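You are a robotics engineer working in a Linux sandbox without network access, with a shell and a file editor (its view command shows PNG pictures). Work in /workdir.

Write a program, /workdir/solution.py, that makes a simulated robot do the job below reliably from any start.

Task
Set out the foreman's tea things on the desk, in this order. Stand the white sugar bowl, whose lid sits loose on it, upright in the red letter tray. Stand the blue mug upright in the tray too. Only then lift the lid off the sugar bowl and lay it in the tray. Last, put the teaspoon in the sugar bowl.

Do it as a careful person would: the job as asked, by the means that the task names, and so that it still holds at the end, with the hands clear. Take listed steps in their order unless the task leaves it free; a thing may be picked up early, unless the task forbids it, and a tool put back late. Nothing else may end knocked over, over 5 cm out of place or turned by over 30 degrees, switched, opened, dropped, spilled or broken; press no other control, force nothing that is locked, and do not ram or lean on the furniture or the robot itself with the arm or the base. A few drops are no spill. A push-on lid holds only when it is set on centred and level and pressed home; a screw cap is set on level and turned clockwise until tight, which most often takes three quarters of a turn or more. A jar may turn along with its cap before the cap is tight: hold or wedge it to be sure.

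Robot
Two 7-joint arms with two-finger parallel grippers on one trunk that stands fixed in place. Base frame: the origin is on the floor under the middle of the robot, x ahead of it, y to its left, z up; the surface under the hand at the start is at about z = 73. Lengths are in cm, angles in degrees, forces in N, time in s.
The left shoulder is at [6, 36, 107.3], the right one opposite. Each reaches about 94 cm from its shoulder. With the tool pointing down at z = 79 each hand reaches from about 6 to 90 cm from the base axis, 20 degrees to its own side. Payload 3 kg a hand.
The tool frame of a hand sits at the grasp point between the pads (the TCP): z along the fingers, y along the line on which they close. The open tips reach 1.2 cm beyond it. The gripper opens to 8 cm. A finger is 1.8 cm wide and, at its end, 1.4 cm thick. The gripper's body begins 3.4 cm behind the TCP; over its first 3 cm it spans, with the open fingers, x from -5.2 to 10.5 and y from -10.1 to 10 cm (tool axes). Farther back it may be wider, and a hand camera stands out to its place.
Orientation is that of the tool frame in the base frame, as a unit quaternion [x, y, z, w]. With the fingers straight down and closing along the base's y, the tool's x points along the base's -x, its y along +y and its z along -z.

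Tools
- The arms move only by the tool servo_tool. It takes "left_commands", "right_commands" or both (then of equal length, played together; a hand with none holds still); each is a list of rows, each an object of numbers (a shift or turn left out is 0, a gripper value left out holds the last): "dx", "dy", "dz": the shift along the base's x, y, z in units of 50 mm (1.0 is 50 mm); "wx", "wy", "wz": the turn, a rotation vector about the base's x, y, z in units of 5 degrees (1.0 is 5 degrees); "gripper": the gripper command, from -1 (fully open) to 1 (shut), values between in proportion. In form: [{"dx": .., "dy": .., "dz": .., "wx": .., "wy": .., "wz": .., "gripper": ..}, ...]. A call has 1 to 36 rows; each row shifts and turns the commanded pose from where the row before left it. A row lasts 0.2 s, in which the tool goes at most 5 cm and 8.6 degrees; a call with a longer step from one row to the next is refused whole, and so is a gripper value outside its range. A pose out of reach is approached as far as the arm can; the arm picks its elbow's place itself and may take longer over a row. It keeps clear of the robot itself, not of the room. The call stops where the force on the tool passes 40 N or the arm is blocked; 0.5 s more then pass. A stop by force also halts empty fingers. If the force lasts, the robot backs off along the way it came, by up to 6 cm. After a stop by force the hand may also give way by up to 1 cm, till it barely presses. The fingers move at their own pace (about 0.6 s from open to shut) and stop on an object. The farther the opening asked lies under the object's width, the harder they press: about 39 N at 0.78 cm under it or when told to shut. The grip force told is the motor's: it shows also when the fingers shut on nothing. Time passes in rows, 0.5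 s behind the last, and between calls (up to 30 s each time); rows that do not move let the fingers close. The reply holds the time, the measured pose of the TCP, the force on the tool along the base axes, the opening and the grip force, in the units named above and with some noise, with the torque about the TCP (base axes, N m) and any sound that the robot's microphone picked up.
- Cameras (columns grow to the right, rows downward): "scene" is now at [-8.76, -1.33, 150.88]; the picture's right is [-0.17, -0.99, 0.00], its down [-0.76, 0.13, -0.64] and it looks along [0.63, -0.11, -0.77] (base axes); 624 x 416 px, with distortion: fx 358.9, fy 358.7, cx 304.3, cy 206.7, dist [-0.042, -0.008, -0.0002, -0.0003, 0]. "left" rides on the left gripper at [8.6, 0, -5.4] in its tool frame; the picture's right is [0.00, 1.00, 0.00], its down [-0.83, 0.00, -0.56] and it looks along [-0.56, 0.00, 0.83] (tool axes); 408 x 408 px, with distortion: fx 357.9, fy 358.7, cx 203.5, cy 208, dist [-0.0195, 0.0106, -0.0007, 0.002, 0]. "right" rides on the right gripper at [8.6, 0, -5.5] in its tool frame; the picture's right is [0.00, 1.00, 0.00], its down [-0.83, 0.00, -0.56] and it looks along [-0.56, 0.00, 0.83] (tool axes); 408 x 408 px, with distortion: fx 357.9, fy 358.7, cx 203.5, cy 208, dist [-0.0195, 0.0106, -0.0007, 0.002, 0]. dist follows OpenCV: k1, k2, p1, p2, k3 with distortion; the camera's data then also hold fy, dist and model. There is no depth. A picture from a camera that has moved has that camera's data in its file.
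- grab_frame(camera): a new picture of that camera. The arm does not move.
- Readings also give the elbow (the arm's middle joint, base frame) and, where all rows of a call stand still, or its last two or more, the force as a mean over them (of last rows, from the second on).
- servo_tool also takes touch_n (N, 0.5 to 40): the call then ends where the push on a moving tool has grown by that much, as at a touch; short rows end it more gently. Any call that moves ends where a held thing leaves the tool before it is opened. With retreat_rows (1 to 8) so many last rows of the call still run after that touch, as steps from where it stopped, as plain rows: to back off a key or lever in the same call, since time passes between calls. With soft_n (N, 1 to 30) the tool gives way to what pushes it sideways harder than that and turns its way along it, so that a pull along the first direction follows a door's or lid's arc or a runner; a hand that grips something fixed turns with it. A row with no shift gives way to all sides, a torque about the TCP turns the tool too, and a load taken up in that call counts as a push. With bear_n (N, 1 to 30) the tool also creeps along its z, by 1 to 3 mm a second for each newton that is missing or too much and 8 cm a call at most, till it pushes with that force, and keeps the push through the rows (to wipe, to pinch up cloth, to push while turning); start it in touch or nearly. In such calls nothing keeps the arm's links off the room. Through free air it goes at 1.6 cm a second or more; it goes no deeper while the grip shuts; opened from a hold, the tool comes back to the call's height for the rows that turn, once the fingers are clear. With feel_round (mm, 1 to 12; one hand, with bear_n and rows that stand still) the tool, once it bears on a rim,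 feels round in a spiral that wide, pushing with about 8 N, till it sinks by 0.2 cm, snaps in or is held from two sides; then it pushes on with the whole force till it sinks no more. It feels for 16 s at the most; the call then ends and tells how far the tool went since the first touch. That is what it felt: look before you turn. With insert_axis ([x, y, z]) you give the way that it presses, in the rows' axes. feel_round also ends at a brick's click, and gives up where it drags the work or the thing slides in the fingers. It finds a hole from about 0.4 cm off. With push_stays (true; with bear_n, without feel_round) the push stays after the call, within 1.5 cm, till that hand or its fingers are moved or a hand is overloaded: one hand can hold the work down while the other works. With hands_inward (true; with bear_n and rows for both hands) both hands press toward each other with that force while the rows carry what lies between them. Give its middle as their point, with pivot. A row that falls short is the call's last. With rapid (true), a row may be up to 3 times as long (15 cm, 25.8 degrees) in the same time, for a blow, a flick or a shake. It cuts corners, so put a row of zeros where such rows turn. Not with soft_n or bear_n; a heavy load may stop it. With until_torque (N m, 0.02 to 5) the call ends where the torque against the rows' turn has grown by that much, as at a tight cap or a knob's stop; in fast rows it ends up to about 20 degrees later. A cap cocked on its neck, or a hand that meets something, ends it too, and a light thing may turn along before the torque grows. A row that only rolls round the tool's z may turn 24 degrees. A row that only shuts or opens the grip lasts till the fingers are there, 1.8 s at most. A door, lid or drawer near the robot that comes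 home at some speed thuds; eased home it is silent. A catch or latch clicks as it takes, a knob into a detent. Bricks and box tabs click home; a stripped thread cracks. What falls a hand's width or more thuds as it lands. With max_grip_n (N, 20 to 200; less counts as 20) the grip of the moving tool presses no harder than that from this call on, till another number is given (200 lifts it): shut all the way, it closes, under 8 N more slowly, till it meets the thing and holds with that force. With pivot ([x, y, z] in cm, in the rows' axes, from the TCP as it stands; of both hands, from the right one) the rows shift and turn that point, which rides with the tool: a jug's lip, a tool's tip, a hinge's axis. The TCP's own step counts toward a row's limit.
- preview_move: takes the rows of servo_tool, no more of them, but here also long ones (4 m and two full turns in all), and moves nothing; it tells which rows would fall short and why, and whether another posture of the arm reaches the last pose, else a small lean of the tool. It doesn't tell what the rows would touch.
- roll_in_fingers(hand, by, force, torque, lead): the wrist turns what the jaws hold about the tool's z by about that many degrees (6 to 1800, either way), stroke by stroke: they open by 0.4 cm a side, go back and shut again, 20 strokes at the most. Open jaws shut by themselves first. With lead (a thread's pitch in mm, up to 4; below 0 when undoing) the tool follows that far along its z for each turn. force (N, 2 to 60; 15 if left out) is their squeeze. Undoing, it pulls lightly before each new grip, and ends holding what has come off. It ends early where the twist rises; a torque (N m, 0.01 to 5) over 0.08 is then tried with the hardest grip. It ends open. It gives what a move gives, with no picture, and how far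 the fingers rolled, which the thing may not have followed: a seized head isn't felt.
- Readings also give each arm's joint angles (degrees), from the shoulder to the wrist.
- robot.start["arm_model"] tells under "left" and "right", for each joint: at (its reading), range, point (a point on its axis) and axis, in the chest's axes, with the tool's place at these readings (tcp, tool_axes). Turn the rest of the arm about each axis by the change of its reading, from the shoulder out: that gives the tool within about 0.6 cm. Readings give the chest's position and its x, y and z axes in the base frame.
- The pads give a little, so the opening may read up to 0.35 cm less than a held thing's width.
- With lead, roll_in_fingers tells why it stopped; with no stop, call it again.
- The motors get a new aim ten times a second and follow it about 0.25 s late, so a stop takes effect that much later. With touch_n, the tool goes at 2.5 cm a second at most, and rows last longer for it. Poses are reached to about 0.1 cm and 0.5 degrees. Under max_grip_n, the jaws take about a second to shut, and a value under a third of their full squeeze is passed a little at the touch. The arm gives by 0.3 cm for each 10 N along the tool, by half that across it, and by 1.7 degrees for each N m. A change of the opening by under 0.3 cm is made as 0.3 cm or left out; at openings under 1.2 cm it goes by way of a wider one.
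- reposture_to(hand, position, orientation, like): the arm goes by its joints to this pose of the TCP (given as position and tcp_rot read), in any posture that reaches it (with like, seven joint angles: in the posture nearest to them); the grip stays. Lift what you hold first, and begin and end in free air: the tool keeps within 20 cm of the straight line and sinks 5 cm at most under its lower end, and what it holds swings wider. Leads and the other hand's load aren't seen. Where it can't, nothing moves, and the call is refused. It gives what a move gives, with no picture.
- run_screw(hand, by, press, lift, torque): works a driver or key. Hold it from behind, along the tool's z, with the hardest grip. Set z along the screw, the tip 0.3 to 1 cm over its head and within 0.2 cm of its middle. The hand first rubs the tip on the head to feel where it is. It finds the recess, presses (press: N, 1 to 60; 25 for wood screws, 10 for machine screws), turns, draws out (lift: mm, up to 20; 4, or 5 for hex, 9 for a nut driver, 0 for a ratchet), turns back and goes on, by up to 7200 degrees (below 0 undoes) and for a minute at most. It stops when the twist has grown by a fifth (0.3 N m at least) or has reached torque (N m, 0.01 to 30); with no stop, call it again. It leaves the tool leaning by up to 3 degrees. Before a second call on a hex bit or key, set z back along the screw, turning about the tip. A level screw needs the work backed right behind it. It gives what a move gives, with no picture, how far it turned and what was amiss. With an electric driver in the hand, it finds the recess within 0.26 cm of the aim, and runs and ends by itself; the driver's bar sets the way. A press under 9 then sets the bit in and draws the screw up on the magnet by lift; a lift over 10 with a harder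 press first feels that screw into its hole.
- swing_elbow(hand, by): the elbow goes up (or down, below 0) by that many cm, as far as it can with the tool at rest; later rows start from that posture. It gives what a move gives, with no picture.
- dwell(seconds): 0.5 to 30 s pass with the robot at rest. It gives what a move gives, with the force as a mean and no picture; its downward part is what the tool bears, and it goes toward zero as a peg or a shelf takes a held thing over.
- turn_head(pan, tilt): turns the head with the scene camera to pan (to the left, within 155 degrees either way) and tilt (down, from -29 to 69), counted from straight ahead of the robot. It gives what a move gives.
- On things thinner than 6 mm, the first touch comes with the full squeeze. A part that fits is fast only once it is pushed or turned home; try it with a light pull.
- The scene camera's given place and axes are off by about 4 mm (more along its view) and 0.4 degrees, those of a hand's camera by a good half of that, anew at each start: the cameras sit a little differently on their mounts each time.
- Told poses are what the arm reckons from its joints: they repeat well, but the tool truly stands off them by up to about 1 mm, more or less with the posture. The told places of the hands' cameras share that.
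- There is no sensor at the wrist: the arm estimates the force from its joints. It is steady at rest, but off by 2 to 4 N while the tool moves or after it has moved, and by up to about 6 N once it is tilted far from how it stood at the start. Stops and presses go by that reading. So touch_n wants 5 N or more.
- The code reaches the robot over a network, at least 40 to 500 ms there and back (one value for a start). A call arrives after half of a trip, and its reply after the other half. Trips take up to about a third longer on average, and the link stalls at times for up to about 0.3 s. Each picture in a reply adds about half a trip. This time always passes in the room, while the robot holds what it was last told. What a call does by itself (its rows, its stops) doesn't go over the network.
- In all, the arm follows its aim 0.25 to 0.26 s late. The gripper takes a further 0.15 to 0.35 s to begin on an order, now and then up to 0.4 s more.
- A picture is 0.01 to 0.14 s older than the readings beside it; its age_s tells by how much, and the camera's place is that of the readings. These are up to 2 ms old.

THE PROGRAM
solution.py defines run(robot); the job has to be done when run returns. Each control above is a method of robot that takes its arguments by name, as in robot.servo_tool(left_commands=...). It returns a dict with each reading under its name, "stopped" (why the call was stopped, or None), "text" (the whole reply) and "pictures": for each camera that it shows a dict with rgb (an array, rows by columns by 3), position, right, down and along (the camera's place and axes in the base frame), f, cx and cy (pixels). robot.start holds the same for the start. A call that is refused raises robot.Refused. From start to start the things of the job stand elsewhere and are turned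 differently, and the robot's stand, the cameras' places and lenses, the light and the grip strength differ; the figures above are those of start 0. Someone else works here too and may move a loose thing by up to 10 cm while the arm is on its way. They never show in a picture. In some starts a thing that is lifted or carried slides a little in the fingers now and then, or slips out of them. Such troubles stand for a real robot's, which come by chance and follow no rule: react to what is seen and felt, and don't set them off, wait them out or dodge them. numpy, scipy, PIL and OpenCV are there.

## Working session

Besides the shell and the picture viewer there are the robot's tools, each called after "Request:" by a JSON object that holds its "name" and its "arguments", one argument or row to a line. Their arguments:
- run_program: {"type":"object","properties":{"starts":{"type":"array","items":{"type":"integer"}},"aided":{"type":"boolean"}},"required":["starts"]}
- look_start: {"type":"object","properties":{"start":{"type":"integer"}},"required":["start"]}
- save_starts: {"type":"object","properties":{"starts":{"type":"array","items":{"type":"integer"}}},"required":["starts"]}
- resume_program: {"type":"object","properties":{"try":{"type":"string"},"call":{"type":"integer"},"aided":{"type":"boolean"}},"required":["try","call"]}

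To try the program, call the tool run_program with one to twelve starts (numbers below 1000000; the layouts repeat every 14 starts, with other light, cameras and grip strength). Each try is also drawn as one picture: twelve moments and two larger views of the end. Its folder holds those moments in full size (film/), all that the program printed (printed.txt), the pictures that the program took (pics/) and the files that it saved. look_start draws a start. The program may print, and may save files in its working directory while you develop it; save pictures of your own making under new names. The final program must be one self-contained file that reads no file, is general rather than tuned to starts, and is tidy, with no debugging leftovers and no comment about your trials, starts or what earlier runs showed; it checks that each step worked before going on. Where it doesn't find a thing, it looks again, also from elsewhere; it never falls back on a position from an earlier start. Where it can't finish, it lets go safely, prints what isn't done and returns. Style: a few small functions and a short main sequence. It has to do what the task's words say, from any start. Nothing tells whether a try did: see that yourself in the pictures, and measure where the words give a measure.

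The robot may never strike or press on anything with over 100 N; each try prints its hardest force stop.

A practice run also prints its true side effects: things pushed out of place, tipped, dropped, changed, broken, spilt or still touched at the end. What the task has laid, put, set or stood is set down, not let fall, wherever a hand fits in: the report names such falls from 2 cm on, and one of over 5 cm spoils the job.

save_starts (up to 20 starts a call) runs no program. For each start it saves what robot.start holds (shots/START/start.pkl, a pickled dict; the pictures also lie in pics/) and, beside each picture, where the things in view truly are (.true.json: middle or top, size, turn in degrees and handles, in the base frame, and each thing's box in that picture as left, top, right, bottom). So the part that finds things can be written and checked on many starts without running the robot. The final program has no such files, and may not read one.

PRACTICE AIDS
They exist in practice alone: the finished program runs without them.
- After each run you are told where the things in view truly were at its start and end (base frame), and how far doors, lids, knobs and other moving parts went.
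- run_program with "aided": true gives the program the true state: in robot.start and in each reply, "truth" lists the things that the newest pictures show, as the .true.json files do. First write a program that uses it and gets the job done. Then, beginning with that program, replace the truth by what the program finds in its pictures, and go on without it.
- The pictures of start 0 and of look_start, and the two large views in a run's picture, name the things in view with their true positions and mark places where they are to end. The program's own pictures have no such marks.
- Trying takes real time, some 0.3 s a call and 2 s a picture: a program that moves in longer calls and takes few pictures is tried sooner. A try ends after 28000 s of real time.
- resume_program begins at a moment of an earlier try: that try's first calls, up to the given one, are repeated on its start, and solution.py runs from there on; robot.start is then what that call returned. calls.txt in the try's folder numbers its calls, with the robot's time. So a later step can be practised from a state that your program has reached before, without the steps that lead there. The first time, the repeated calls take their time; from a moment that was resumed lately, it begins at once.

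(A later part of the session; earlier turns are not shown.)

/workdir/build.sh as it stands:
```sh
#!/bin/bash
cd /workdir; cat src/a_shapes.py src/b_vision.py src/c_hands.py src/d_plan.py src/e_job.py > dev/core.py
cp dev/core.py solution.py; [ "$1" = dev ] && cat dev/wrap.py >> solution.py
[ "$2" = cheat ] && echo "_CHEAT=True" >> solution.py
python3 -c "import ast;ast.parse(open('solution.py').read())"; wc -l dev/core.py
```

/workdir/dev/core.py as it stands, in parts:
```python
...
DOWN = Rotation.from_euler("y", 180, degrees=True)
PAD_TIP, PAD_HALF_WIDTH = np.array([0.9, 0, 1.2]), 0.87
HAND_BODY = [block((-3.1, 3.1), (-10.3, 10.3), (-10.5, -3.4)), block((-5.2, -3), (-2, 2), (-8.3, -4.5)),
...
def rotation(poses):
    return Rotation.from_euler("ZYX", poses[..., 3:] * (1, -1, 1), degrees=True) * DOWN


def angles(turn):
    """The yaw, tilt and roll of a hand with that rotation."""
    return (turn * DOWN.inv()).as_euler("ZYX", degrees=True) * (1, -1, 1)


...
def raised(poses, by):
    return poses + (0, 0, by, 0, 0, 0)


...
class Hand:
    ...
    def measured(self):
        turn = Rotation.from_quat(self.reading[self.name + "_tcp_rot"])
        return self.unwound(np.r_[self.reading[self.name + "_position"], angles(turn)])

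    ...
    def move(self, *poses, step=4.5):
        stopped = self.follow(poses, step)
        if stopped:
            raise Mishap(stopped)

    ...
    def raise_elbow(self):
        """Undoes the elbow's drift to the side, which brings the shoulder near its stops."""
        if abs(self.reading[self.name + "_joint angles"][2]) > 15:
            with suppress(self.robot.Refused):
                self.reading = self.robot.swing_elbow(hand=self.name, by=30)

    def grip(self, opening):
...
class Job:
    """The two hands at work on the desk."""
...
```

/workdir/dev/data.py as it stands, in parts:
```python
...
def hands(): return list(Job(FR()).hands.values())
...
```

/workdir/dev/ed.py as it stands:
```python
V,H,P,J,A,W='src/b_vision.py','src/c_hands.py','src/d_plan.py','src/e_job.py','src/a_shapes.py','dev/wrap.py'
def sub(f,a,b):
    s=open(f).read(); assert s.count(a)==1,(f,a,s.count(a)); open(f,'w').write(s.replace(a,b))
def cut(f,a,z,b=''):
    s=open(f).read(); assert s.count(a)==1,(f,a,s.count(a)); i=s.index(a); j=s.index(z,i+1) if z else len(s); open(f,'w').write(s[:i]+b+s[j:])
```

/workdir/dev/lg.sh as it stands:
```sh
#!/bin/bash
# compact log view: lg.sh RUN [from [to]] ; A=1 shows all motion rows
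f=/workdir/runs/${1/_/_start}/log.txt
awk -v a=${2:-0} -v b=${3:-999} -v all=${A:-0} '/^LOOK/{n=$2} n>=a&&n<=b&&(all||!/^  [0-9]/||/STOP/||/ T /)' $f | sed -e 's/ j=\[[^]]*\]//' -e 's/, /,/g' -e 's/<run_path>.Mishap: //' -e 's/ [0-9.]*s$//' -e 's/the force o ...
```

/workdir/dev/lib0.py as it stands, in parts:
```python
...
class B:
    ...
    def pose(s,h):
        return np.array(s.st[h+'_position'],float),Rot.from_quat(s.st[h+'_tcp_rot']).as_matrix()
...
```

```bash
cd /workdir; for s in 0 9; do echo "=== $s"; dev/lg.sh 031_$s | sed -n '/TOPPLE /,$p' | grep -v '^HELD' | head -60; done; grep -B4 -m2 'MISHAP.*fell short' runs/031_start0/log.txt | cut -c1-220
```

```text
=== 0
TOPPLE 318.651138020023 -67
PLAN mug left c=14.9 h=64 g=[71.7,21.4,81.9,-113.9,45.0] r=[68.6,46.0,77.9,-38.4,-44.9] goal=[59.5,49.1,76.9],319
LOOK 5 1.0s | mug q0.32 e=[-0.03,-0.21] -0 | lidded bowl q0.29 e=[-0.04,-0.98]
PLAN mug left c=12.9 h=64 g=[71.8,21.1,81.9,-114.5,45.0] r=[68.6,46.0,77.9,-38.4,-44.9] goal=[59.5,49.1,76.9],319
LOOK 6 0.4s | lidded bowl q0.29 e=[-0.0,-0.53]
PLAN mug left c=12.4 h=64 g=[71.8,21.1,81.9,-114.5,45.0] r=[68.6,46.0,77.9,-38.4,-44.9] goal=[59.5,49.1,76.9],319
  53.1 l n=10 T [71.62,21.18,81.88,-114.47,45.01,-0.03] F=[-1.2,-2.9,2.5] w=3.57  
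MOVED mug [66.2,22.2,77.7] 176.0 -> [66.5,22.8,77.8] 169.0 tilt 1
PLAN mug left c=8.2 h=64 g=[71.8,21.1,81.9,-114.5,45.0] r=[68.6,46.0,77.9,-38.4,-44.9] goal=[59.5,49.1,76.9],319
LOOK 7
PLAN mug left c=5.7 h=64 g=[71.8,21.1,81.9,-114.5,45.0] r=[68.6,46.0,77.9,-38.4,-44.9] goal=[59.5,49.1,76.9],319
  66.6 l n=2 T [68.47,46.09,79.41,-38.21,-44.89,4.35] F=[1.0,-2.1,-2.3] w=0.56  
  68.8 l n=12 T [68.49,46.08,78.34,-38.26,-45.54,4.37] F=[1.3,-3.7,-1.1] w=0.56 STOP touch
RELEASE mug
TOPPLED
ELBOW left [107.0,53.0,-133.0,148.0,37.0,77.0,-50.0] -> [143.0,37.0,-163.0,151.0,12.0,65.0,-28.0] [40.1,47.0,108.0,0.1,0.6,-0.1] 1.6 None
LOOK 8 2.0s LOST ['mug']
LOOK 9 5.2s | mug q0.39 at [59.4,48.8,76.8] 317 90 | spoon q0.40 e=[-0.06,0.06] -0
PLAN mug left c=20.7 h=64 g=[68.4,45.5,77.8,-39.6,-44.9] r=[64.7,-27.2,82.3,-10.0,45.0] goal=[64.9,-31.0,73.4],280
LOOK 10 1.7s | mug q0.22 at [59.4,48.8,76.8] 319 90
PLAN mug left c=18.9 h=64 g=[68.5,45.6,77.8,-38.5,-44.9] r=[64.7,-27.2,82.3,-10.0,45.0] goal=[64.9,-31.0,73.4],280
LOOK 11 1.9s | mug q0.23 at [59.5,48.8,76.8] 318 90
PLAN mug left c=18.6 h=64 g=[68.5,45.6,77.8,-39.1,-44.9] r=[64.7,-27.2,82.3,-10.0,45.0] goal=[64.9,-31.0,73.4],280
  107.3 l n=15 T [70.81,43.66,77.77,-39.17,-44.35,4.15] F=[3.5,-0.7,3.1] w=3.55  
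PLAN mug left c=11.9 h=64 g=[68.5,45.6,77.8,-39.1,-44.9] r=[64.7,-27.2,82.3,-10.0,45.0] goal=[64.9,-31.0,73.4],280
MISHAP the arm fell short
  128.7 l n=4 T [68.6,45.56,79.65,-39.3,-45.07,3.97] F=[2.1,-2.4,-2.3] w=0.53 STOP touch
RELEASE mug
MOVED mug [62.2,43.7,76.4] -119.0 -> [62.8,43.7,76.1] -123.0 tilt 89
ELBOW left [63.0,-83.0,-56.0,145.0,-58.0,102.0,34.0] -> [-2.0,-36.0,-14.0,151.0,-9.0,65.0,-10.0] [39.9,47.0,108.0,0.0,0.3,-0.1] 2.3 None
LOOK 12 1.5s LOST ['mug']
LOOK 13 3.7s | mug q0.30 at [59.8,47.7,76.8] 326 90 | spoon q0.35 e=[0.04,0.08] -1
PLAN mug left c=24.6 h=65 g=[69.3,45.8,78.0,-31.3,-36.9] r=[67.6,13.6,82.0,-110.0,53.0] goal=[63.8,14.0,73.0],180
LOOK 14 2.5s | mug q0.22 at [59.8,47.7,76.8] 326 90
PLAN mug left c=22.2 h=65 g=[69.4,45.8,78.0,-31.3,-36.9] r=[67.6,13.6,82.0,-110.0,53.0] goal=[63.8,14.0,73.0],180
LOOK 15 2.4s | mug q0.25 at [59.8,47.7,76.8] 326 90
PLAN mug left c=22.1 h=65 g=[69.4,45.7,78.0,-31.3,-36.9] r=[67.6,13.6,82.0,-110.0,53.0] goal=[63.8,14.0,73.0],180
  168.1 l n=14 T [71.84,44.17,77.92,-30.91,-36.75,3.89] F=[0.4,-0.9,1.0] w=3.64  
PLAN mug left c=18.5 h=65 g=[69.4,45.7,78.0,-31.3,-36.9] r=[67.6,13.6,82.0,-110.0,53.0] goal=[63.8,14.0,73.0],180
LOOK 16 0.2s | lidded bowl q0.31 e=[-0.0,0.21]
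PLAN mug left c=16.0 h=65 g=[69.4,45.7,78.0,-31.3,-36.9] r=[67.6,13.6,82.0,-110.0,53.0] goal=[63.8,14.0,73.0],180
  184.2 l n=2 T [67.5,13.64,83.59,-109.84,53.37,0.13] F=[-0.8,-2.7,0.2] w=0.58  
  186.5 l n=12 T [67.47,13.73,82.57,-109.63,53.29,-0.08] F=[0.9,-3.6,-0.9] w=0.58 STOP touch
  187.7 l n=7 T [67.51,13.69,82.55,-109.63,53.29,-0.08] F=[0.5,-3.8,-2.5] w=0.58 STOP touch
RELEASE mug
LOOK 17 0.4s | mug q0.52 e=[-0.13,0.03] -1
LOOK 18
PLAN mug right c=2.1 h=0 g=[62.0,10.3,80.7,149.4,0.0] r=[65.5,-27.3,81.1,-10.0,0.0] goal=[64.9,-31.0,73.4],20
LOOK 19 0.7s | mug q0.42 e=[0.08,-0.15] 1
PLAN mug right c=0.2 h=0 g=[62.3,10.1,80.7,150.6,0.0] r=[65.5,-27.3,81.1,-10.0,0.0] goal=[64.9,-31.0,73.4],20
LOOK 20 0.5s | mug q0.39 e=[0.04,-0.17] 0
PLAN mug right c=-0.2 h=0 g=[62.2,10.1,80.7,150.0,0.0] r=[65.5,-27.3,81.1,-10.0,0.0] goal=[64.9,-31.0,73.4],20
  219.7 r n=11 T [62.09,10.2,80.8,149.87,0.08,0.14] F=[1.2,0.7,-0.2] w=3.59  
PLAN mug right c=1.5 h=0 g=[62.2,10.1,80.7,150.0,0.0] r=[65.5,-27.3,81.1,-10.0,0.0] goal=[64.9,-31.0,73.4],20
LOOK 21
PLAN mug right c=-1.0 h=0 g=[62.2,10.1,80.7,150.0,0.0] r=[65.5,-27.3,81.1,-10.0,0.0] goal=[64.9,-31.0,73.4],20
  236.7 r n=14 T [65.31,-27.26,82.71,-9.87,-0.24,0.09] F=[1.5,0.6,-3.1] w=0.48  
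  239.3 r n=12 T [65.39,-27.27,81.28,-9.99,-0.18,-0.59] F=[0.1,-1.8,-3.3] w=0.48 STOP touch
RELEASE mug
LOOK 22 0.5s | mug q0.51 e=[-0.05,-0.01] 1
=== 9
TOPPLE 236.61195455507422 -67
PLAN mug left c=21.7 h=6 g=[70.3,20.3,80.7,-122.3,0.0] r=[64.6,24.4,80.7,10.0,-0.0] goal=[64.0,28.0,73.0],220
LOOK 5 0.6s | mug q0.47 e=[0.08,0.2] 1
PLAN mug left c=19.5 h=6 g=[70.3,20.4,80.7,-123.5,0.0] r=[64.6,24.4,80.7,10.0,-0.0] goal=[64.0,28.0,73.0],220
LOOK 6 0.6s | mug q0.39 e=[0.08,0.24] 1
PLAN mug left c=19.3 h=6 g=[70.3,20.5,80.7,-123.5,0.0] r=[64.6,24.4,80.7,10.0,-0.0] goal=[64.0,28.0,73.0],220
  58.0 l n=11 T [70.18,20.66,80.76,-123.18,-0.01,-0.26] F=[-0.4,-1.6,-0.1] w=3.59  
PLAN mug left c=21.3 h=6 g=[70.3,20.5,80.7,-123.5,0.0] r=[64.6,24.4,80.7,10.0,-0.0] goal=[64.0,28.0,73.0],220
LOOK 7
PLAN mug left c=18.8 h=6 g=[70.3,20.5,80.7,-123.5,0.0] r=[64.6,24.4,80.7,10.0,-0.0] goal=[64.0,28.0,73.0],220
  70.5 l n=2 T [64.47,24.45,82.33,9.87,-0.13,-0.22] F=[-0.7,-1.9,-2.4] w=0.55  
  73.3 l n=12 T [64.55,24.32,80.87,9.76,-0.21,0.25] F=[-1.7,-1.8,-1.7] w=0.55 STOP touch
RELEASE mug
LOOK 8 0.7s | mug q0.46 e=[-0.17,-0.13] 0
PLAN mug left c=15.2 h=52 g=[67.5,28.8,81.9,-87.6,45.0] r=[63.9,26.4,76.6,-139.7,-42.5] goal=[65.6,35.9,76.9],237
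LOOK 9 0.7s | mug q0.38 e=[-0.17,-0.25] 6 | lidded bowl q0.30 e=[0.04,-0.86]
PLAN mug left c=13.7 h=52 g=[67.4,29.1,81.9,-82.3,45.0] r=[63.9,26.4,76.6,-139.7,-42.5] goal=[65.6,35.9,76.9],237
LOOK 10 0.3s | mug q0.31 e=[-0.23,1.02] 7 | lidded bowl q0.29 e=[0.04,-0.45]
PLAN mug left c=14.5 h=52 g=[67.3,30.4,81.9,-81.1,45.0] r=[63.9,26.4,76.6,-139.7,-42.5] goal=[65.6,35.9,76.9],237
  91.3 l n=10 T [67.2,30.63,82.95,-80.59,45.24,-0.67] F=[-0.5,-2.1,-1.2] w=3.64 STOP touch
MISHAP the fingers met something
RELEASE mug
ELBOW right [9.0,-10.0,16.0,116.0,3.0,73.0,23.0] -> [9.0,-10.0,16.0,116.0,3.0,73.0,23.0] [52.0,-14.0,116.0,0.0,-0.0,0.0] 0.9 None
LOOK 11 1.4s LOST ['mug']
LOOK 12 4.0s | mug q0.47 e=[-0.1,-0.1] -1 | spoon q0.14 e=[0.03,-0.05] -0
PLAN mug left c=15.2 h=52 g=[67.6,28.9,81.9,-88.3,45.0] r=[63.9,26.4,76.6,-139.7,-42.5] goal=[65.6,35.9,76.9],237
LOOK 13 3.6s | mug q0.37 e=[-0.1,-0.1] 11 | lidded bowl q0.28 e=[-0.08,-0.18]
PLAN mug left c=16.5 h=53 g=[67.2,29.7,82.0,-75.9,53.0] r=[63.8,26.3,76.7,-135.8,-35.1] goal=[65.6,35.9,76.9],237
LOOK 14 3.2s | mug q0.24 e=[0.12,-0.84] -4
PLAN mug left c=15.3 h=52 g=[67.8,27.9,81.9,-91.1,45.0] r=[63.9,26.4,76.6,-139.7,-42.5] goal=[65.6,35.9,76.9],237
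LOOK 15 2.7s | mug q0.36 e=[-0.11,-0.15] -2 | lidded bowl q0.28 e=[-0.08,-0.3]
PLAN mug left c=14.0 h=52 g=[67.6,28.7,81.9,-89.3,45.0] r=[63.9,26.4,76.6,-139.7,-42.5] goal=[65.6,35.9,76.9],237
LOOK 16 3.4s | mug q0.28 e=[-0.07,1.1] -8 | lidded bowl q0.29 e=[-0.08,-0.1]
PLAN mug left c=14.6 h=52 g=[67.7,29.6,81.9,-94.7,45.0] r=[63.9,26.4,76.6,-139.7,-42.5] goal=[65.6,35.9,76.9],237
  142.1 l n=10 T [67.85,29.6,82.01,-94.45,44.94,-0.26] F=[-0.1,-3.3,4.3] w=3.64  
MOVED mug [62.8,27.2,78.1] -140.0 -> [62.5,28.8,77.8] -156.0 tilt 2
PLAN mug left c=8.8 h=52 g=[67.7,29.6,81.9,-94.7,45.0] r=[63.9,26.4,76.6,-139.7,-42.5] goal=[65.6,35.9,76.9],237
LOOK 17
PLAN mug left c=6.3 h=52 g=[67.7,29.6,81.9,-94.7,45.0] r=[63.9,26.4,76.6,-139.7,-42.5] goal=[65.6,35.9,76.9],237
  156.3 l n=6 T [64.02,26.38,78.22,-139.68,-42.52,-23.15] F=[-0.1,-2.3,-3.8] w=0.65  
  159.6 l n=12 T [64.02,26.35,76.18,-140.05,-43.23,-24.18] F=[0.3,-1.9,-1.8] w=0.65 STOP touch
RELEASE mug
MOVED mug [60.8,33.2,76.1] 146.0 -> [61.6,31.4,77.1] -172.0 tilt 62
MOVED mug [61.6,31.4,77.1] -172.0 -> [61.8,29.0,76.1] 165.0 tilt 89
LOOK 18 2.3s | mug q0.47 at [64.6,33.2,76.9] 254 90 | spoon q0.21 e=[0.14,-0.07] 1
ELBOW left [8.0,-38.0,-24.0,150.0,-16.0,65.0,-4.0] -> [3.0,-37.0,-19.0,151.0,-13.0,65.0,-7.0] [40.1,47.0,107.9,-0.2,0.6,0.5] 1.1 None
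ELBOW right [8.0,-10.0,16.0,116.0,3.0,74.0,24.0] -> [8.0,-10.0,16.0,116.0,3.0,73.0,23.0] [52.0,-14.0,116.0,0.0,-0.0,0.0] 1.0 None
LOOK 19
PLAN mug left c=9.4 h=65 g=[65.6,23.5,78.1,-103.4,-36.9] r=[63.6,12.4,78.1,-121.1,-36.9] goal=[65.6,21.9,76.9],237
LOOK 20 0.5s | mug q0.24 at [64.8,33.2,76.9] 254 90
PLAN mug left c=7.1 h=65 g=[65.8,23.5,78.1,-103.4,-36.9] r=[63.6,12.4,78.1,-121.1,-36.9] goal=[65.6,21.9,76.9],237
LOOK 21 0.4s | mug q0.19 at [64.7,33.2,76.9] 254 90
PLAN mug left c=7.0 h=65 g=[65.8,23.5,78.1,-103.4,-36.9] r=[63.6,12.4,78.1,-121.1,-36.9] goal=[65.6,21.9,76.9],237
  199.2 l n=14 T [64.99,20.53,77.82,-103.6,-36.29,4.2] F=[1.1,-1.4,0.9] w=3.64  
PLAN mug left c=5.8 h=65 g=[65.8,23.5,78.1,-103.4,-36.9] r=[63.6,12.4,78.1,-121.1,-36.9] goal=[65.6,21.9,76.9],237
LOOK 22
PLAN mug left c=3.3 h=65 g=[65.8,23.5,78.1,-103.4,-36.9] r=[63.6,12.4,78.1,-121.1,-36.9] goal=[65.6,21.9,76.9],237
  212.0 l n=8 T [63.58,12.36,79.38,-121.41,-36.38,3.96] F=[0.8,-0.6,-3.9] w=0.62  
  215.0 l n=12 T [63.59,12.28,77.59,-121.43,-36.91,3.98] F=[1.6,-0.3,-2.4] w=0.62 STOP touch
RELEASE mug
  114.3 l n=3  [68.52, 45.51, 79.25, -39.05, -44.24, 4.36] F=[0.8, -1.7, -4.7] w=0.59 j=[149, -71, -128, 70, -71, 106, -15]  
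PLAN mug left c=11.9 h=64 g=[68.5, 45.6, 77.8, -39.1, -44.9] r=[64.7, -27.2, 82.3, -10.0, 45.0] goal=[64.9, -31.0, 73.4],280 1.8s
HELD mug [64.7, -13.2, 83.1] -94.0 tilt 8 foot 77.5
  120.8 l n=26  [66.25, -8.3, 87.85, -17.42, 21.99, 1.05] F=[1.9, -1.7, -4.3] w=0.54 j=[164, -94, -89, 91, -113, 80, 59]  
MISHAP <run_path>.Mishap: the arm fell short
```

```bash
cd /workdir; python3 - <<'E'
import glob,re,numpy as np
for f in sorted(glob.glob('runs/0[12]*/log.txt')):
    J=[eval(m) for m in re.findall(r'j=(\[[^\]]*\])',open(f).read())]
    if not J: continue
    J=np.array(J); n=open(f).read().count('fell short')
    if abs(J[:,0]).max()>85 or abs(J[:,2]).max()>85 or n: print(f,abs(J).max(0),n)
print(len(glob.glob('runs/0[12]*/log.txt')))
E
dev/lg.sh 031_9 | sed -n '/TOPPLED/,$p' | head -30
```

```text
runs/016_start1/log.txt [115  70 114 157  61 103 107] 2
runs/016_start2/log.txt [164  78 131 157  71  97  80] 0
runs/017_start16/log.txt [120  67 147 157  45  74 143] 0
runs/019_start19/log.txt [112  57 107 157  43  93 107] 2
runs/020_start30/log.txt [123  66 146 151  49  74 141] 0
runs/022_start32/log.txt [155  72 130 151  55  89  83] 0
runs/024_start48/log.txt [164  99 136 151  99 102 126] 6
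runs/025_start48/log.txt [ 58  62  40 151  38  81  82] 1
87
```

```bash
cd /workdir; PYTHONPATH=dev python3 - <<'E'
from ed import *
sub(H,'''        if abs(self.reading[self.name + "_joint angles"][2]) > 15:
            with suppress(self.robot.Refused):
                self.reading = self.robot.swing_elbow(hand=self.name, by=30)
''','''        angles, place, turn = (self.reading[self.name + key] for key in ("_joint angles", "_position", "_tcp_rot"))
        with suppress(self.robot.Refused):
            if abs(angles[2]) > 90:
                self.reading = self.robot.reposture_to(hand=self.name, position=place, orientation=turn, like=UPRIGHT)
            elif abs(angles[2]) > 15:
                self.reading = self.robot.swing_elbow(hand=self.name, by=30)
'''.replace('angles, place','joints, place').replace('abs(angles[2])','abs(joints[2])').replace('UPRIGHT','ELBOW_UP'))
sub(H,'''PAD_TIP, PAD_HALF''','''ELBOW_UP = [0, -15, 0, 130, 0, 60, 0]
PAD_TIP, PAD_HALF''')
E
./build.sh dev; grep -n 'swing' runs/031_start0/calls.txt | head; cat >> solution.py <<'E'

def run(robot):
    job = Job(robot); h=job.hands['left']; print(robot.start['left_joint angles'], robot.start['left_position'])
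    h.raise_elbow(); print(h.reading['text']); print(h.measured(), h.pose)
    h.move(raised(h.pose,3)); print(h.measured(), h.pose, h.reading['left_joint angles'])
E
awk 'length>120' dev/core.py
```

```text
1182 dev/core.py
16:16 29.7 s swing_elbow
38:38 78.5 s swing_elbow
62:62 138.9 s swing_elbow
109:109 247.9 s swing_elbow
112:112 250.7 s swing_elbow
```

Request:
{"name": "resume_program", "arguments": {
  "try": "031_start0",
  "call": 38,
  "aided": true
}}

```text
start 0: the program ran to its end; ended at 86 s after 2 calls; force stops 0; side effects: mug blue tipped; picture: runs/032_start0/film.png
truly, at the start (base frame, cm): sugar bowl middle [73.0, 3.0, 76.2], turned 180.0 degrees; card tray top [68.6, -41.1, 73.4], turned 170.0 degrees; mug middle [66.2, 22.2, 77.7], turned 176.0 degrees; sugar bowl lid middle [73.0, 3.0, 80.6], turned 180.0 degrees; teaspoon middle [65.2, 34.4, 73.7], turned -170.0 degrees; letter tray middle [68.6, -41.1, 76.2], turned 170.0 degrees
truly, at the end (base frame, cm): sugar bowl middle [73.0, 3.0, 76.2], turned 180.0 degrees; card tray top [68.6, -41.1, 73.4], turned 170.0 degrees; mug middle [61.8, 44.4, 76.1], turned -131.0 degrees; sugar bowl lid middle [73.0, 3.0, 80.6], turned 180.0 degrees; teaspoon middle [65.2, 34.4, 73.7], turned -170.0 degrees; letter tray middle [68.6, -41.1, 76.2], turned 170.0 degrees
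[143.1, 36.6, -162.8, 150.6, 11.6, 64.7, -27.7] [40.04, 46.97, 107.95]
clock: 84.5
left_position: [40.06, 46.99, 108.06]
left_tcp_rot: [-0.001, 1.0, -0.002, 0.006]
left_force: [0.3, -3.6, 0.6]
left_torque: [0.5, 0.05, 0.23]
left_grip_width: 3.55
left_grip_force: 0.0
left_joint angles: [-20.0, -35.0, 1.8, 150.7, 1.6, 63.7, -19.2]
left_elbow: [-4.6, 31.9, 137.91]
right_position: [39.97, -46.95, 108.08]
right_tcp_rot: [0.001, 1.0, 0.0, 0.0]
right_force: [-1.8, -0.6, 0.6]
right_torque: [0.0, -0.27, 0.16]
right_grip_width: 8.01
right_grip_force: 0.1
right_joint angles: [-7.2, -35.4, -9.7, 150.4, -6.2, 64.7, -12.4]
right_elbow: [-5.71, -35.91, 137.8]
chest position: [-0.01, -0.01, 107.31]
chest axes: [[1.0, 0.0, 0.0], [0.0, 1.0, 0.0], [0.0, 0.0, 1.0]]
head pan, tilt: [-9.9, 50.2]
[ 40.06        46.99       108.06         0.11597033   0.68730848
  -0.2298784 ] [ 40.04        46.97       107.95         0.11516724   0.57283728
  -0.11516724]
[ 40.08        46.96       110.96         0.11597033   0.68730848
  -0.2298784 ] [ 40.04        46.97       110.95         0.11516724   0.57283728
  -0.11516724] [-19.9, -36.2, 1.6, 147.3, 1.5, 68.4, -19.1]
```

```bash
cd /workdir; PYTHONPATH=dev python3 - <<'E'
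from ed import *
sub(H,'''        joints, place, turn = (self.reading[self.name + key] for key in ("_joint angles", "_position", "_tcp_rot"))
        with suppress(self.robot.Refused):
            if abs(joints[2]) > 90:
                self.reading = self.robot.reposture_to(hand=self.name, position=place, orientation=turn, like=ELBOW_UP)
            elif abs(joints[2]) > 15:
''','''        drift = abs(self.reading[self.name + "_joint angles"][2])
        with suppress(self.robot.Refused):
            if drift > 90:
                self.reading = self.robot.reposture_to(hand=self.name, position=self.pose[:3].tolist(), like=ELBOW_UP,
                                                       orientation=rotation(self.pose).as_quat().tolist())
            elif drift > 15:
''')
E
./build.sh dev; awk 'length>120' dev/core.py; cp -r src dev/src_v15
```

```text
1183 dev/core.py
```

Request:
{"name": "run_program", "arguments": {
  "starts": [66,67,68,69,70,71,72,73,74,75,76,77],
  "aided": true
}}

```text
start 66: the program ran to its end; ended at 263 s after 133 calls; force stops 0; side effects: none; picture: runs/033_start66/film.png
truly, at the start (base frame, cm): sugar bowl middle [73.0, 8.0, 76.2], turned 180.0 degrees; card tray top [67.6, -31.7, 73.4], turned 15.0 degrees; mug middle [92.3, 32.9, 77.7], turned -98.0 degrees; sugar bowl lid middle [73.0, 8.0, 80.6], turned 180.0 degrees; teaspoon middle [58.5, 27.5, 73.7], turned 120.0 degrees; letter tray middle [67.6, -31.7, 76.2], turned 15.0 degrees
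truly, at the end (base frame, cm): sugar bowl middle [70.6, -20.9, 76.6], turned -122.0 degrees; card tray top [67.6, -31.7, 73.4], turned 15.0 degrees; mug middle [59.1, -25.5, 78.1], turned -106.0 degrees; sugar bowl lid middle [72.1, -36.6, 75.2], turned -142.0 degrees; teaspoon middle [71.5, -23.3, 79.1], turned 127.0 degrees
truly, parts that move: monitor power button slides from 0 (shut) to 2 (open) mm: -0 at the start, -0 to -0 on the way, -0 at the end; top foremans desk drawer slides from 0 (shut) to 525 (open) mm: 0 at the start, 0 to 0 on the way, 0 at the end; middle foremans desk drawer slides from 0 (shut) to 525 (open) mm: 0 at the start, 0 to 0 on the way, 0 at the end; desk phone zero key slides from 0 (shut) to 2 (open) mm: -0 at the start, -0 to -0 on the way, -0 at the end; desk phone nine key slides from 0 (shut) to 2 (open) mm: -0 at the start, -0 to -0 on the way, -0 at the end
bowl: it slid in the fingers

start 67: the program ran to its end; ended at 798 s after 388 calls; force stops 0; side effects: none; picture: runs/033_start67/film.png
truly, at the start (base frame, cm): sugar bowl middle [73.0, 3.0, 76.2], turned 180.0 degrees; card tray top [71.4, -37.6, 73.4], turned 21.0 degrees; mug middle [79.0, 15.0, 77.7], turned 159.0 degrees; sugar bowl lid middle [73.0, 3.0, 80.6], turned -180.0 degrees; teaspoon middle [58.5, 28.2, 73.7], turned -97.0 degrees; letter tray middle [71.4, -37.6, 76.2], turned 21.0 degrees; monitor middle [108.0, 10.0, 94.3], turned -90.0 degrees
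truly, at the end (base frame, cm): sugar bowl middle [73.0, -26.9, 76.6], turned -162.0 degrees; card tray top [71.4, -37.6, 73.4], turned 21.0 degrees; mug middle [70.8, -47.1, 78.1], turned 56.0 degrees; sugar bowl lid middle [63.8, -34.3, 75.2], turned -162.0 degrees; teaspoon middle [73.9, -24.5, 79.3], turned -134.0 degrees
truly, parts that move: monitor power button slides from 0 (shut) to 2 (open) mm: -0 at the start, -0 to -0 on the way, -0 at the end; top foremans desk drawer slides from 0 (shut) to 525 (open) mm: 0 at the start, 0 to 0 on the way, 0 at the end; middle foremans desk drawer slides from 0 (shut) to 525 (open) mm: 0 at the start, 0 to 0 on the way, 0 at the end; desk phone zero key slides from 0 (shut) to 2 (open) mm: -0 at the start, -0 to -0 on the way, -0 at the end; desk phone nine key slides from 0 (shut) to 2 (open) mm: -0 at the start, -0 to -0 on the way, -0 at the end
mug: the mug is not to be seen
spoon: stopped in row 9 (left hand): the held thing left the tool; the commanded pose is now the measured one
spoon: it slid in the fingers
spoon: the spoon is not to be seen
spoon: the spoon is not to be seen
spoon: the spoon is not to be seen
spoon: the spoon is not to be seen
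spoon: the spoon is not to be seen
spoon: the spoon is not to be seen
Not done: the teaspoon is not in the sugar bowl

start 68: the program ran to its end; ended at 256 s after 119 calls; force stops 0; side effects: none; picture: runs/033_start68/film.png
truly, at the start (base frame, cm): sugar bowl middle [73.0, 8.0, 76.2], turned 180.0 degrees; card tray top [70.1, -26.9, 73.4], turned -149.0 degrees; mug middle [67.7, 40.7, 77.7], turned -16.0 degrees; sugar bowl lid middle [73.0, 8.0, 80.6], turned 180.0 degrees; teaspoon middle [61.4, 23.8, 73.7], turned 109.0 degrees; letter tray middle [70.1, -26.9, 76.2], turned -149.0 degrees
truly, at the end (base frame, cm): sugar bowl middle [70.1, -17.0, 76.6], turned -135.0 degrees; card tray top [70.1, -26.9, 73.4], turned -149.0 degrees; mug middle [61.5, -22.8, 78.1], turned -62.0 degrees; sugar bowl lid middle [72.8, -37.0, 75.2], turned -135.0 degrees; teaspoon middle [72.1, -18.5, 79.0], turned 151.0 degrees
truly, parts that move: monitor power button slides from 0 (shut) to 2 (open) mm: -0 at the start, -0 to -0 on the way, -0 at the end; top foremans desk drawer slides from 0 (shut) to 525 (open) mm: 0 at the start, 0 to 0 on the way, 0 at the end; desk phone zero key slides from 0 (shut) to 2 (open) mm: -0 at the start, -0 to -0 on the way, -0 at the end; middle foremans desk drawer slides from 0 (shut) to 525 (open) mm: 0 at the start, 0 to 0 on the way, 0 at the end; desk phone nine key slides from 0 (shut) to 2 (open) mm: -0 at the start, -0 to -0 on the way, -0 at the end

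start 69: the program ran to its end; ended at 292 s after 135 calls; force stops 0; side effects: none; picture: runs/033_start69/film.png
truly, at the start (base frame, cm): sugar bowl middle [73.0, 13.0, 76.2], turned 180.0 degrees; card tray top [67.1, -26.7, 73.4], turned -7.0 degrees; mug middle [85.8, 52.0, 77.7], turned 179.0 degrees; sugar bowl lid middle [73.0, 13.0, 80.6], turned 180.0 degrees; teaspoon middle [70.3, 45.1, 73.7], turned -132.0 degrees; letter tray middle [67.1, -26.7, 76.2], turned -7.0 degrees
truly, at the end (base frame, cm): sugar bowl middle [63.1, -16.2, 76.6], turned -94.0 degrees; card tray top [67.1, -26.7, 73.4], turned -7.0 degrees; mug middle [61.9, -34.3, 78.1], turned 45.0 degrees; sugar bowl lid middle [73.4, -25.5, 75.2], turned -154.0 degrees; teaspoon middle [65.6, -15.9, 79.1], turned 170.0 degrees
truly, parts that move: monitor power button slides from 0 (shut) to 2 (open) mm: -0 at the start, -0 to -0 on the way, -0 at the end; top foremans desk drawer slides from 0 (shut) to 525 (open) mm: 0 at the start, 0 to 0 on the way, 0 at the end; middle foremans desk drawer slides from 0 (shut) to 525 (open) mm: 0 at the start, 0 to 0 on the way, 0 at the end; desk phone zero key slides from 0 (shut) to 2 (open) mm: -0 at the start, -0 to -0 on the way, -0 at the end; desk phone nine key slides from 0 (shut) to 2 (open) mm: -0 at the start, -0 to -0 on the way, -0 at the end

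start 70: the program ran to its end; ended at 332 s after 172 calls; force stops 0; side effects: none; picture: runs/033_start70/film.png
truly, at the start (base frame, cm): sugar bowl middle [73.0, 3.0, 76.2], turned 180.0 degrees; card tray top [68.6, -41.1, 73.4], turned 170.0 degrees; mug middle [66.2, 22.2, 77.7], turned 176.0 degrees; sugar bowl lid middle [73.0, 3.0, 80.6], turned 180.0 degrees; teaspoon middle [65.2, 34.4, 73.7], turned -170.0 degrees; letter tray middle [68.6, -41.1, 76.2], turned 170.0 degrees
truly, at the end (base frame, cm): sugar bowl middle [75.8, -32.6, 76.6], turned 177.0 degrees; card tray top [68.6, -41.1, 73.4], turned 170.0 degrees; mug middle [71.8, -50.3, 78.1], turned 122.0 degrees; sugar bowl lid middle [62.4, -42.1, 75.2], turned 132.0 degrees; teaspoon middle [75.7, -35.2, 79.1], turned 89.0 degrees; letter tray middle [68.6, -41.1, 76.2], turned 170.0 degrees
truly, parts that move: monitor power button slides from 0 (shut) to 2 (open) mm: -0 at the start, -0 to -0 on the way, -0 at the end; top foremans desk drawer slides from 0 (shut) to 525 (open) mm: 0 at the start, 0 to 0 on the way, 0 at the end; middle foremans desk drawer slides from 0 (shut) to 525 (open) mm: 0 at the start, 0 to 0 on the way, 0 at the end; desk phone zero key slides from 0 (shut) to 2 (open) mm: -0 at the start, -0 to -0 on the way, -0 at the end; desk phone nine key slides from 0 (shut) to 2 (open) mm: -0 at the start, -0 to -0 on the way, -0 at the end

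start 71: the program ran to its end; ended at 275 s after 134 calls; force stops 0; side effects: none; picture: runs/033_start71/film.png
truly, at the start (base frame, cm): sugar bowl middle [73.0, 13.0, 76.2], turned 180.0 degrees; card tray top [73.1, -27.0, 73.4], turned 10.0 degrees; mug middle [76.1, 48.8, 77.7], turned -43.0 degrees; sugar bowl lid middle [73.0, 13.0, 80.6], turned 180.0 degrees; teaspoon middle [78.3, 30.0, 73.7], turned 140.0 degrees; letter tray middle [73.1, -27.0, 76.2], turned 10.0 degrees
truly, at the end (base frame, cm): sugar bowl middle [76.8, -16.9, 76.6], turned -165.0 degrees; card tray top [73.1, -27.0, 73.4], turned 10.0 degrees; mug middle [65.9, -20.5, 78.1], turned -92.0 degrees; sugar bowl lid middle [75.0, -37.1, 75.2], turned -178.0 degrees; teaspoon middle [78.4, -19.2, 79.2], turned 126.0 degrees
truly, parts that move: monitor power button slides from 0 (shut) to 2 (open) mm: -0 at the start, -0 to -0 on the way, -0 at the end; top foremans desk drawer slides from 0 (shut) to 525 (open) mm: 0 at the start, 0 to 0 on the way, 0 at the end; middle foremans desk drawer slides from 0 (shut) to 525 (open) mm: 0 at the start, 0 to 0 on the way, 0 at the end; desk phone zero key slides from 0 (shut) to 2 (open) mm: -0 at the start, -0 to -0 on the way, -0 at the end; desk phone nine key slides from 0 (shut) to 2 (open) mm: -0 at the start, -0 to -0 on the way, -0 at the end

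start 72: the program ran to its end; ended at 373 s after 186 calls; force stops 0; side effects: none; picture: runs/033_start72/film.png
truly, at the start (base frame, cm): sugar bowl middle [73.0, 13.0, 76.2], turned 180.0 degrees; card tray top [71.5, -30.0, 73.4], turned 13.0 degrees; mug middle [88.1, 41.1, 77.7], turned -106.0 degrees; sugar bowl lid middle [73.0, 13.0, 80.6], turned 180.0 degrees; teaspoon middle [60.4, 47.1, 73.7], turned -102.0 degrees; letter tray middle [71.5, -30.0, 76.2], turned 13.0 degrees
truly, at the end (base frame, cm): sugar bowl middle [74.9, -19.1, 76.6], turned -137.0 degrees; card tray top [71.5, -30.0, 73.4], turned 13.0 degrees; mug middle [63.2, -23.6, 78.1], turned -106.0 degrees; sugar bowl lid middle [75.9, -35.4, 75.2], turned -156.0 degrees; teaspoon middle [76.6, -17.1, 79.1], turned -113.0 degrees
truly, parts that move: monitor power button slides from 0 (shut) to 2 (open) mm: -0 at the start, -0 to -0 on the way, -0 at the end; top foremans desk drawer slides from 0 (shut) to 525 (open) mm: 0 at the start, 0 to 0 on the way, 0 at the end; middle foremans desk drawer slides from 0 (shut) to 525 (open) mm: 0 at the start, 0 to 0 on the way, 0 at the end; desk phone zero key slides from 0 (shut) to 2 (open) mm: -0 at the start, -0 to -0 on the way, -0 at the end; desk phone nine key slides from 0 (shut) to 2 (open) mm: -0 at the start, -0 to -0 on the way, -0 at the end
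bowl: it slid in the fingers
spoon: the spoon is not to be seen
spoon: the fingers missed it

start 73: the program ran to its end; ended at 293 s after 132 calls; force stops 0; side effects: none; picture: runs/033_start73/film.png
truly, at the start (base frame, cm): sugar bowl middle [73.0, 3.0, 76.2], turned 180.0 degrees; card tray top [71.2, -28.7, 73.4], turned 11.0 degrees; mug middle [61.0, 37.8, 77.7], turned 51.0 degrees; sugar bowl lid middle [73.0, 3.0, 80.6], turned -180.0 degrees; teaspoon middle [62.1, 19.0, 73.7], turned 108.0 degrees; letter tray middle [71.2, -28.7, 76.2], turned 11.0 degrees
truly, at the end (base frame, cm): sugar bowl middle [75.1, -18.3, 76.6], turned -157.0 degrees; card tray top [71.2, -28.9, 73.4], turned 11.0 degrees; mug middle [66.4, -21.2, 78.1], turned -42.0 degrees; sugar bowl lid middle [75.4, -34.5, 75.2], turned -157.0 degrees; teaspoon middle [76.9, -20.2, 79.1], turned 149.0 degrees
truly, parts that move: monitor power button slides from 0 (shut) to 2 (open) mm: -0 at the start, -0 to -0 on the way, -0 at the end; top foremans desk drawer slides from 0 (shut) to 525 (open) mm: 0 at the start, 0 to 0 on the way, 0 at the end; desk phone zero key slides from 0 (shut) to 2 (open) mm: -0 at the start, -0 to -0 on the way, -0 at the end; middle foremans desk drawer slides from 0 (shut) to 525 (open) mm: 0 at the start, 0 to 0 on the way, 0 at the end
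mug: it came down on something

start 74: the program ran to its end; ended at 939 s after 398 calls; force stops 0; side effects: teaspoon on the floor; picture: runs/033_start74/film.png
truly, at the start (base frame, cm): sugar bowl middle [73.0, 13.0, 76.2], turned 180.0 degrees; card tray top [70.9, -12.6, 73.4], turned 84.0 degrees; mug middle [91.3, 24.2, 77.7], turned 107.0 degrees; sugar bowl lid middle [73.0, 13.0, 80.6], turned 180.0 degrees; teaspoon middle [60.2, 8.0, 73.7], turned -164.0 degrees; letter tray middle [70.9, -12.6, 76.2], turned 84.0 degrees
truly, at the end (base frame, cm): sugar bowl middle [62.1, -11.8, 76.6], turned -117.0 degrees; mug middle [73.7, -6.5, 78.1], turned 26.0 degrees; sugar bowl lid middle [77.2, -19.3, 75.2], turned -112.0 degrees; teaspoon middle [44.2, 41.7, 0.8], turned 135.0 degrees
truly, parts that move: monitor power button slides from 0 (shut) to 2 (open) mm: -0 at the start, -0 to -0 on the way, -0 at the end; top foremans desk drawer slides from 0 (shut) to 525 (open) mm: 0 at the start, 0 to 0 on the way, 0 at the end; desk phone zero key slides from 0 (shut) to 2 (open) mm: -0 at the start, -0 to -0 on the way, -0 at the end; middle foremans desk drawer slides from 0 (shut) to 525 (open) mm: 0 at the start, 0 to 0 on the way, 0 at the end
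bowl: stopped in row 5 (left hand): the held thing left the tool; the commanded pose is now the measured one
spoon: the fingers met something
spoon: the spoon is not to be seen
spoon: the spoon is not to be seen
spoon: the spoon is not to be seen
spoon: the spoon is not to be seen
spoon: the spoon is not to be seen
spoon: the spoon is not to be seen
spoon: the spoon is not to be seen
search: the arm fell short
spoon: the spoon is not to be seen
Not done: the teaspoon is not in the sugar bowl

start 75: the program ran to its end; ended at 219 s after 108 calls; force stops 0; side effects: none; picture: runs/033_start75/film.png
truly, at the start (base frame, cm): sugar bowl middle [73.0, 3.0, 76.2], turned 180.0 degrees; card tray top [73.7, -16.9, 73.4], turned 87.0 degrees; mug middle [59.6, 11.6, 77.7], turned 85.0 degrees; sugar bowl lid middle [73.0, 3.0, 80.6], turned 180.0 degrees; teaspoon middle [84.6, 9.0, 73.7], turned -91.0 degrees; letter tray middle [73.7, -16.9, 76.2], turned 87.0 degrees; monitor middle [108.0, 10.0, 94.3], turned -90.0 degrees
truly, at the end (base frame, cm): sugar bowl middle [64.6, -10.9, 76.6], turned -122.0 degrees; card tray top [73.7, -16.9, 73.4], turned 87.0 degrees; mug middle [65.5, -20.6, 78.1], turned 37.0 degrees; sugar bowl lid middle [79.9, -17.4, 75.2], turned -157.0 degrees; teaspoon middle [66.8, -9.5, 79.1], turned -163.0 degrees
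truly, parts that move: monitor power button slides from 0 (shut) to 2 (open) mm: -0 at the start, -0 to -0 on the way, -0 at the end; top foremans desk drawer slides from 0 (shut) to 525 (open) mm: 0 at the start, 0 to 0 on the way, 0 at the end

start 76: the program ran to its end; ended at 271 s after 134 calls; force stops 0; side effects: none; picture: runs/033_start76/film.png
truly, at the start (base frame, cm): sugar bowl middle [73.0, 8.0, 76.2], turned 180.0 degrees; card tray top [69.2, -20.1, 73.4], turned 85.0 degrees; mug middle [67.3, 37.7, 77.7], turned -2.0 degrees; sugar bowl lid middle [73.0, 8.0, 80.6], turned 180.0 degrees; teaspoon middle [81.6, 32.2, 73.7], turned -5.0 degrees; letter tray middle [69.2, -20.1, 76.2], turned 85.0 degrees
truly, at the end (base frame, cm): sugar bowl middle [79.3, -15.3, 76.6], turned -159.0 degrees; card tray top [69.2, -20.1, 73.4], turned 85.0 degrees; mug middle [61.2, -15.3, 78.1], turned -39.0 degrees; sugar bowl lid middle [70.5, -26.5, 75.2], turned -113.0 degrees; teaspoon middle [81.4, -13.8, 79.1], turned -128.0 degrees
truly, parts that move: monitor power button slides from 0 (shut) to 2 (open) mm: -0 at the start, -0 to -0 on the way, -0 at the end; top foremans desk drawer slides from 0 (shut) to 525 (open) mm: 0 at the start, 0 to 0 on the way, 0 at the end; middle foremans desk drawer slides from 0 (shut) to 525 (open) mm: 0 at the start, 0 to 0 on the way, 0 at the end; desk phone zero key slides from 0 (shut) to 2 (open) mm: -0 at the start, -0 to -0 on the way, -0 at the end
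spoon: stopped in row 11 (left hand): the held thing left the tool; the commanded pose is now the measured one

start 77: the program ran to its end; ended at 223 s after 113 calls; force stops 0; side effects: none; picture: runs/033_start77/film.png
truly, at the start (base frame, cm): sugar bowl middle [73.0, 8.0, 76.2], turned 180.0 degrees; card tray top [66.8, -19.8, 73.4], turned -178.0 degrees; mug middle [66.6, 24.6, 77.7], turned 132.0 degrees; sugar bowl lid middle [73.0, 8.0, 80.6], turned 180.0 degrees; teaspoon middle [70.8, 39.9, 73.7], turned 149.0 degrees; letter tray middle [66.8, -19.8, 76.2], turned -178.0 degrees
truly, at the end (base frame, cm): sugar bowl middle [66.4, -10.6, 76.6], turned 130.0 degrees; card tray top [66.8, -19.8, 73.4], turned -178.0 degrees; mug middle [60.2, -18.4, 78.1], turned 125.0 degrees; sugar bowl lid middle [73.3, -25.6, 75.2], turned 73.0 degrees; teaspoon middle [68.7, -11.8, 79.2], turned 172.0 degrees
truly, parts that move: monitor power button slides from 0 (shut) to 2 (open) mm: -0 at the start, -0 to -0 on the way, -0 at the end; top foremans desk drawer slides from 0 (shut) to 525 (open) mm: 0 at the start, 0 to 0 on the way, 0 at the end; middle foremans desk drawer slides from 0 (shut) to 525 (open) mm: 0 at the start, 0 to 0 on the way, 0 at the end; desk phone zero key slides from 0 (shut) to 2 (open) mm: -0 at the start, -0 to -0 on the way, -0 at the end; desk phone nine key slides from 0 (shut) to 2 (open) mm: -0 at the start, -0 to -0 on the way, -0 at the end
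```

```bash
cd /workdir; dev/lg.sh 033_74 | sed -n '/PLAN spoon/,$p' | head -50
```

```text
PLAN spoon left c=4.5 h=None g=[60.1,5.8,74.5,-104.2,25.0] r=[62.4,14.6,74.5,-104.2,25.0] goal=[62.1,15.0,73.0],166
ELBOW right [-1.0,-36.0,-15.0,151.0,-10.0,65.0,-9.0] -> [-1.0,-36.0,-15.0,151.0,-10.0,65.0,-9.0] [39.8,-47.0,108.0,-0.0,-0.0,-0.2] 1.1 None
LOOK 23 1.4s | spoon q0.24 e=[0.2,0.1] 1
PLAN spoon left c=3.9 h=None g=[60.2,5.7,74.5,-103.3,25.0] r=[62.3,14.5,74.5,-103.3,25.0] goal=[62.0,14.9,73.0],167
LOOK 24 1.6s | spoon q0.23 e=[0.2,0.1] 2
PLAN spoon left c=4.1 h=None g=[60.2,5.7,74.5,-102.2,25.0] r=[62.2,14.6,74.5,-102.2,25.0] goal=[61.9,14.9,73.0],168
MOVED spoon [60.2,8.0,73.7] -164.0 -> [60.2,8.0,73.7] -163.0 tilt 18
  260.1 l n=7 T [60.24,5.9,75.49,-102.09,25.47,-0.69] F=[0.1,-0.5,2.9] w=2.98 STOP touch
MISHAP the fingers met something
RELEASE spoon
ELBOW left [-0.0,-36.0,-16.0,150.0,-10.0,65.0,-9.0] -> [-0.0,-36.0,-16.0,150.0,-10.0,65.0,-9.0] [39.9,47.0,107.9,0.0,-0.2,0.0] 1.1 None
LOOK 25 2.7s | spoon q0.34 e=[-0.15,-0.14] 1
PLAN spoon left c=5.5 h=None g=[60.2,5.8,74.4,-91.9,15.0] r=[60.5,14.4,74.4,-91.9,15.0] goal=[60.2,15.0,73.0],178
ELBOW right [-1.0,-36.0,-15.0,151.0,-10.0,65.0,-9.0] -> [-1.0,-36.0,-15.0,151.0,-10.0,65.0,-9.0] [39.8,-47.0,108.0,-0.0,-0.0,-0.3] 1.0 None
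LOOK 26 1.5s | spoon q0.03 e=[0.14,-0.05] 2
PLAN spoon left c=4.9 h=None g=[60.6,5.9,74.4,-91.4,15.0] r=[60.8,14.5,74.4,-91.4,15.0] goal=[60.4,15.1,73.0],179
LOOK 27 1.7s | spoon q0.05 e=[0.23,0.09] 4
PLAN spoon left c=4.9 h=None g=[60.8,6.0,74.4,-88.9,15.0] r=[60.6,14.6,74.4,-88.9,15.0] goal=[60.2,15.2,73.0],181
MOVED spoon [60.1,8.1,73.7] -163.0 -> [59.9,8.8,73.7] -163.0 tilt 18
  295.4 l n=7 T [60.59,6.07,74.69,-88.81,14.7,0.25] F=[0.9,-1.0,0.5] w=3.0  
  297.1 l n=6 T [60.59,6.02,74.42,-88.88,14.63,0.18] F=[0.2,-0.1,0.5] w=3.0 STOP touch
MOVED spoon [59.9,8.8,73.7] -163.0 -> [49.1,16.0,55.1] 12.0 tilt 64
MOVED spoon [49.1,16.0,55.1] 12.0 -> [44.4,41.8,0.6] 138.0 tilt 163
   TEXT turn about the tool's z of: [170.0,-230.0] / chest position: [0.02,-0.01,107.31] / chest axes: [[1.0,0.0,-0.0001],[0.0,1.0,-0.0001],[0.0001,0.0001,1.0]] / head pan,tilt: [-5.8,54.6] 
RELEASE spoon
MOVED spoon [44.4,41.8,0.6] 138.0 -> [44.2,41.7,0.8] 135.0 tilt 176
LOOK 28 3.0s LOST ['spoon']
LOOK 29 1.7s LOST ['spoon']
LOOK 30 1.6s LOST ['spoon']
LOOK 31 1.9s LOST ['spoon']
LOOK 32 2.7s LOST ['spoon']
LOOK 33 3.0s LOST ['spoon']
LOOK 34 2.1s LOST ['spoon']
LOOK 35 3.8s LOST ['spoon']
ELBOW right [1.0,-37.0,-17.0,150.0,-11.0,65.0,-8.0] -> [-12.0,-35.0,-6.0,151.0,-4.0,64.0,-15.0] [39.9,-47.0,108.0,-0.0,-0.0,-0.3] 1.3 None
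LOOK 36 2.6s LOST ['spoon']
LOOK 37 2.0s LOST ['spoon']
LOOK 38 1.5s LOST ['spoon']
MISHAP the spoon is not to be seen
ELBOW right [3.0,-10.0,22.0,115.0,3.0,74.0,24.0] -> [3.0,-10.0,22.0,115.0,3.0,74.0,24.0] [51.8,-13.0,116.0,-0.0,-0.0,-0.3] 1.0 None
LOOK 39 2.0s LOST ['spoon']
LOOK 40 1.6s LOST ['spoon']
LOOK 41 1.9s LOST ['spoon']
ELBOW left [7.0,-7.0,16.0,113.0,2.0,73.0,22.0] -> [7.0,-7.0,16.0,113.0,2.0,73.0,22.0] [54.2,14.9,116.0,0.2,0.3,-0.0] 1.0 None
LOOK 42 1.4s LOST ['spoon']
ELBOW right [5.0,-4.0,22.0,109.0,1.0,74.0,27.0] -> [5.0,-4.0,22.0,109.0,1.0,74.0,27.0] [53.8,-10.2,116.0,-0.0,-0.0,-0.3] 1.1 None
LOOK 43 2.6s LOST ['spoon']
LOOK 44 2.6s LOST ['spoon']
LOOK 45 1.7s LOST ['spoon']
ELBOW right [5.0,-24.0,20.0,129.0,8.0,74.0,22.0] -> [5.0,-24.0,20.0,129.0,8.0,74.0,22.0] [43.8,-15.1,116.0,-0.0,-0.0,-0.3] 1.0 None
```

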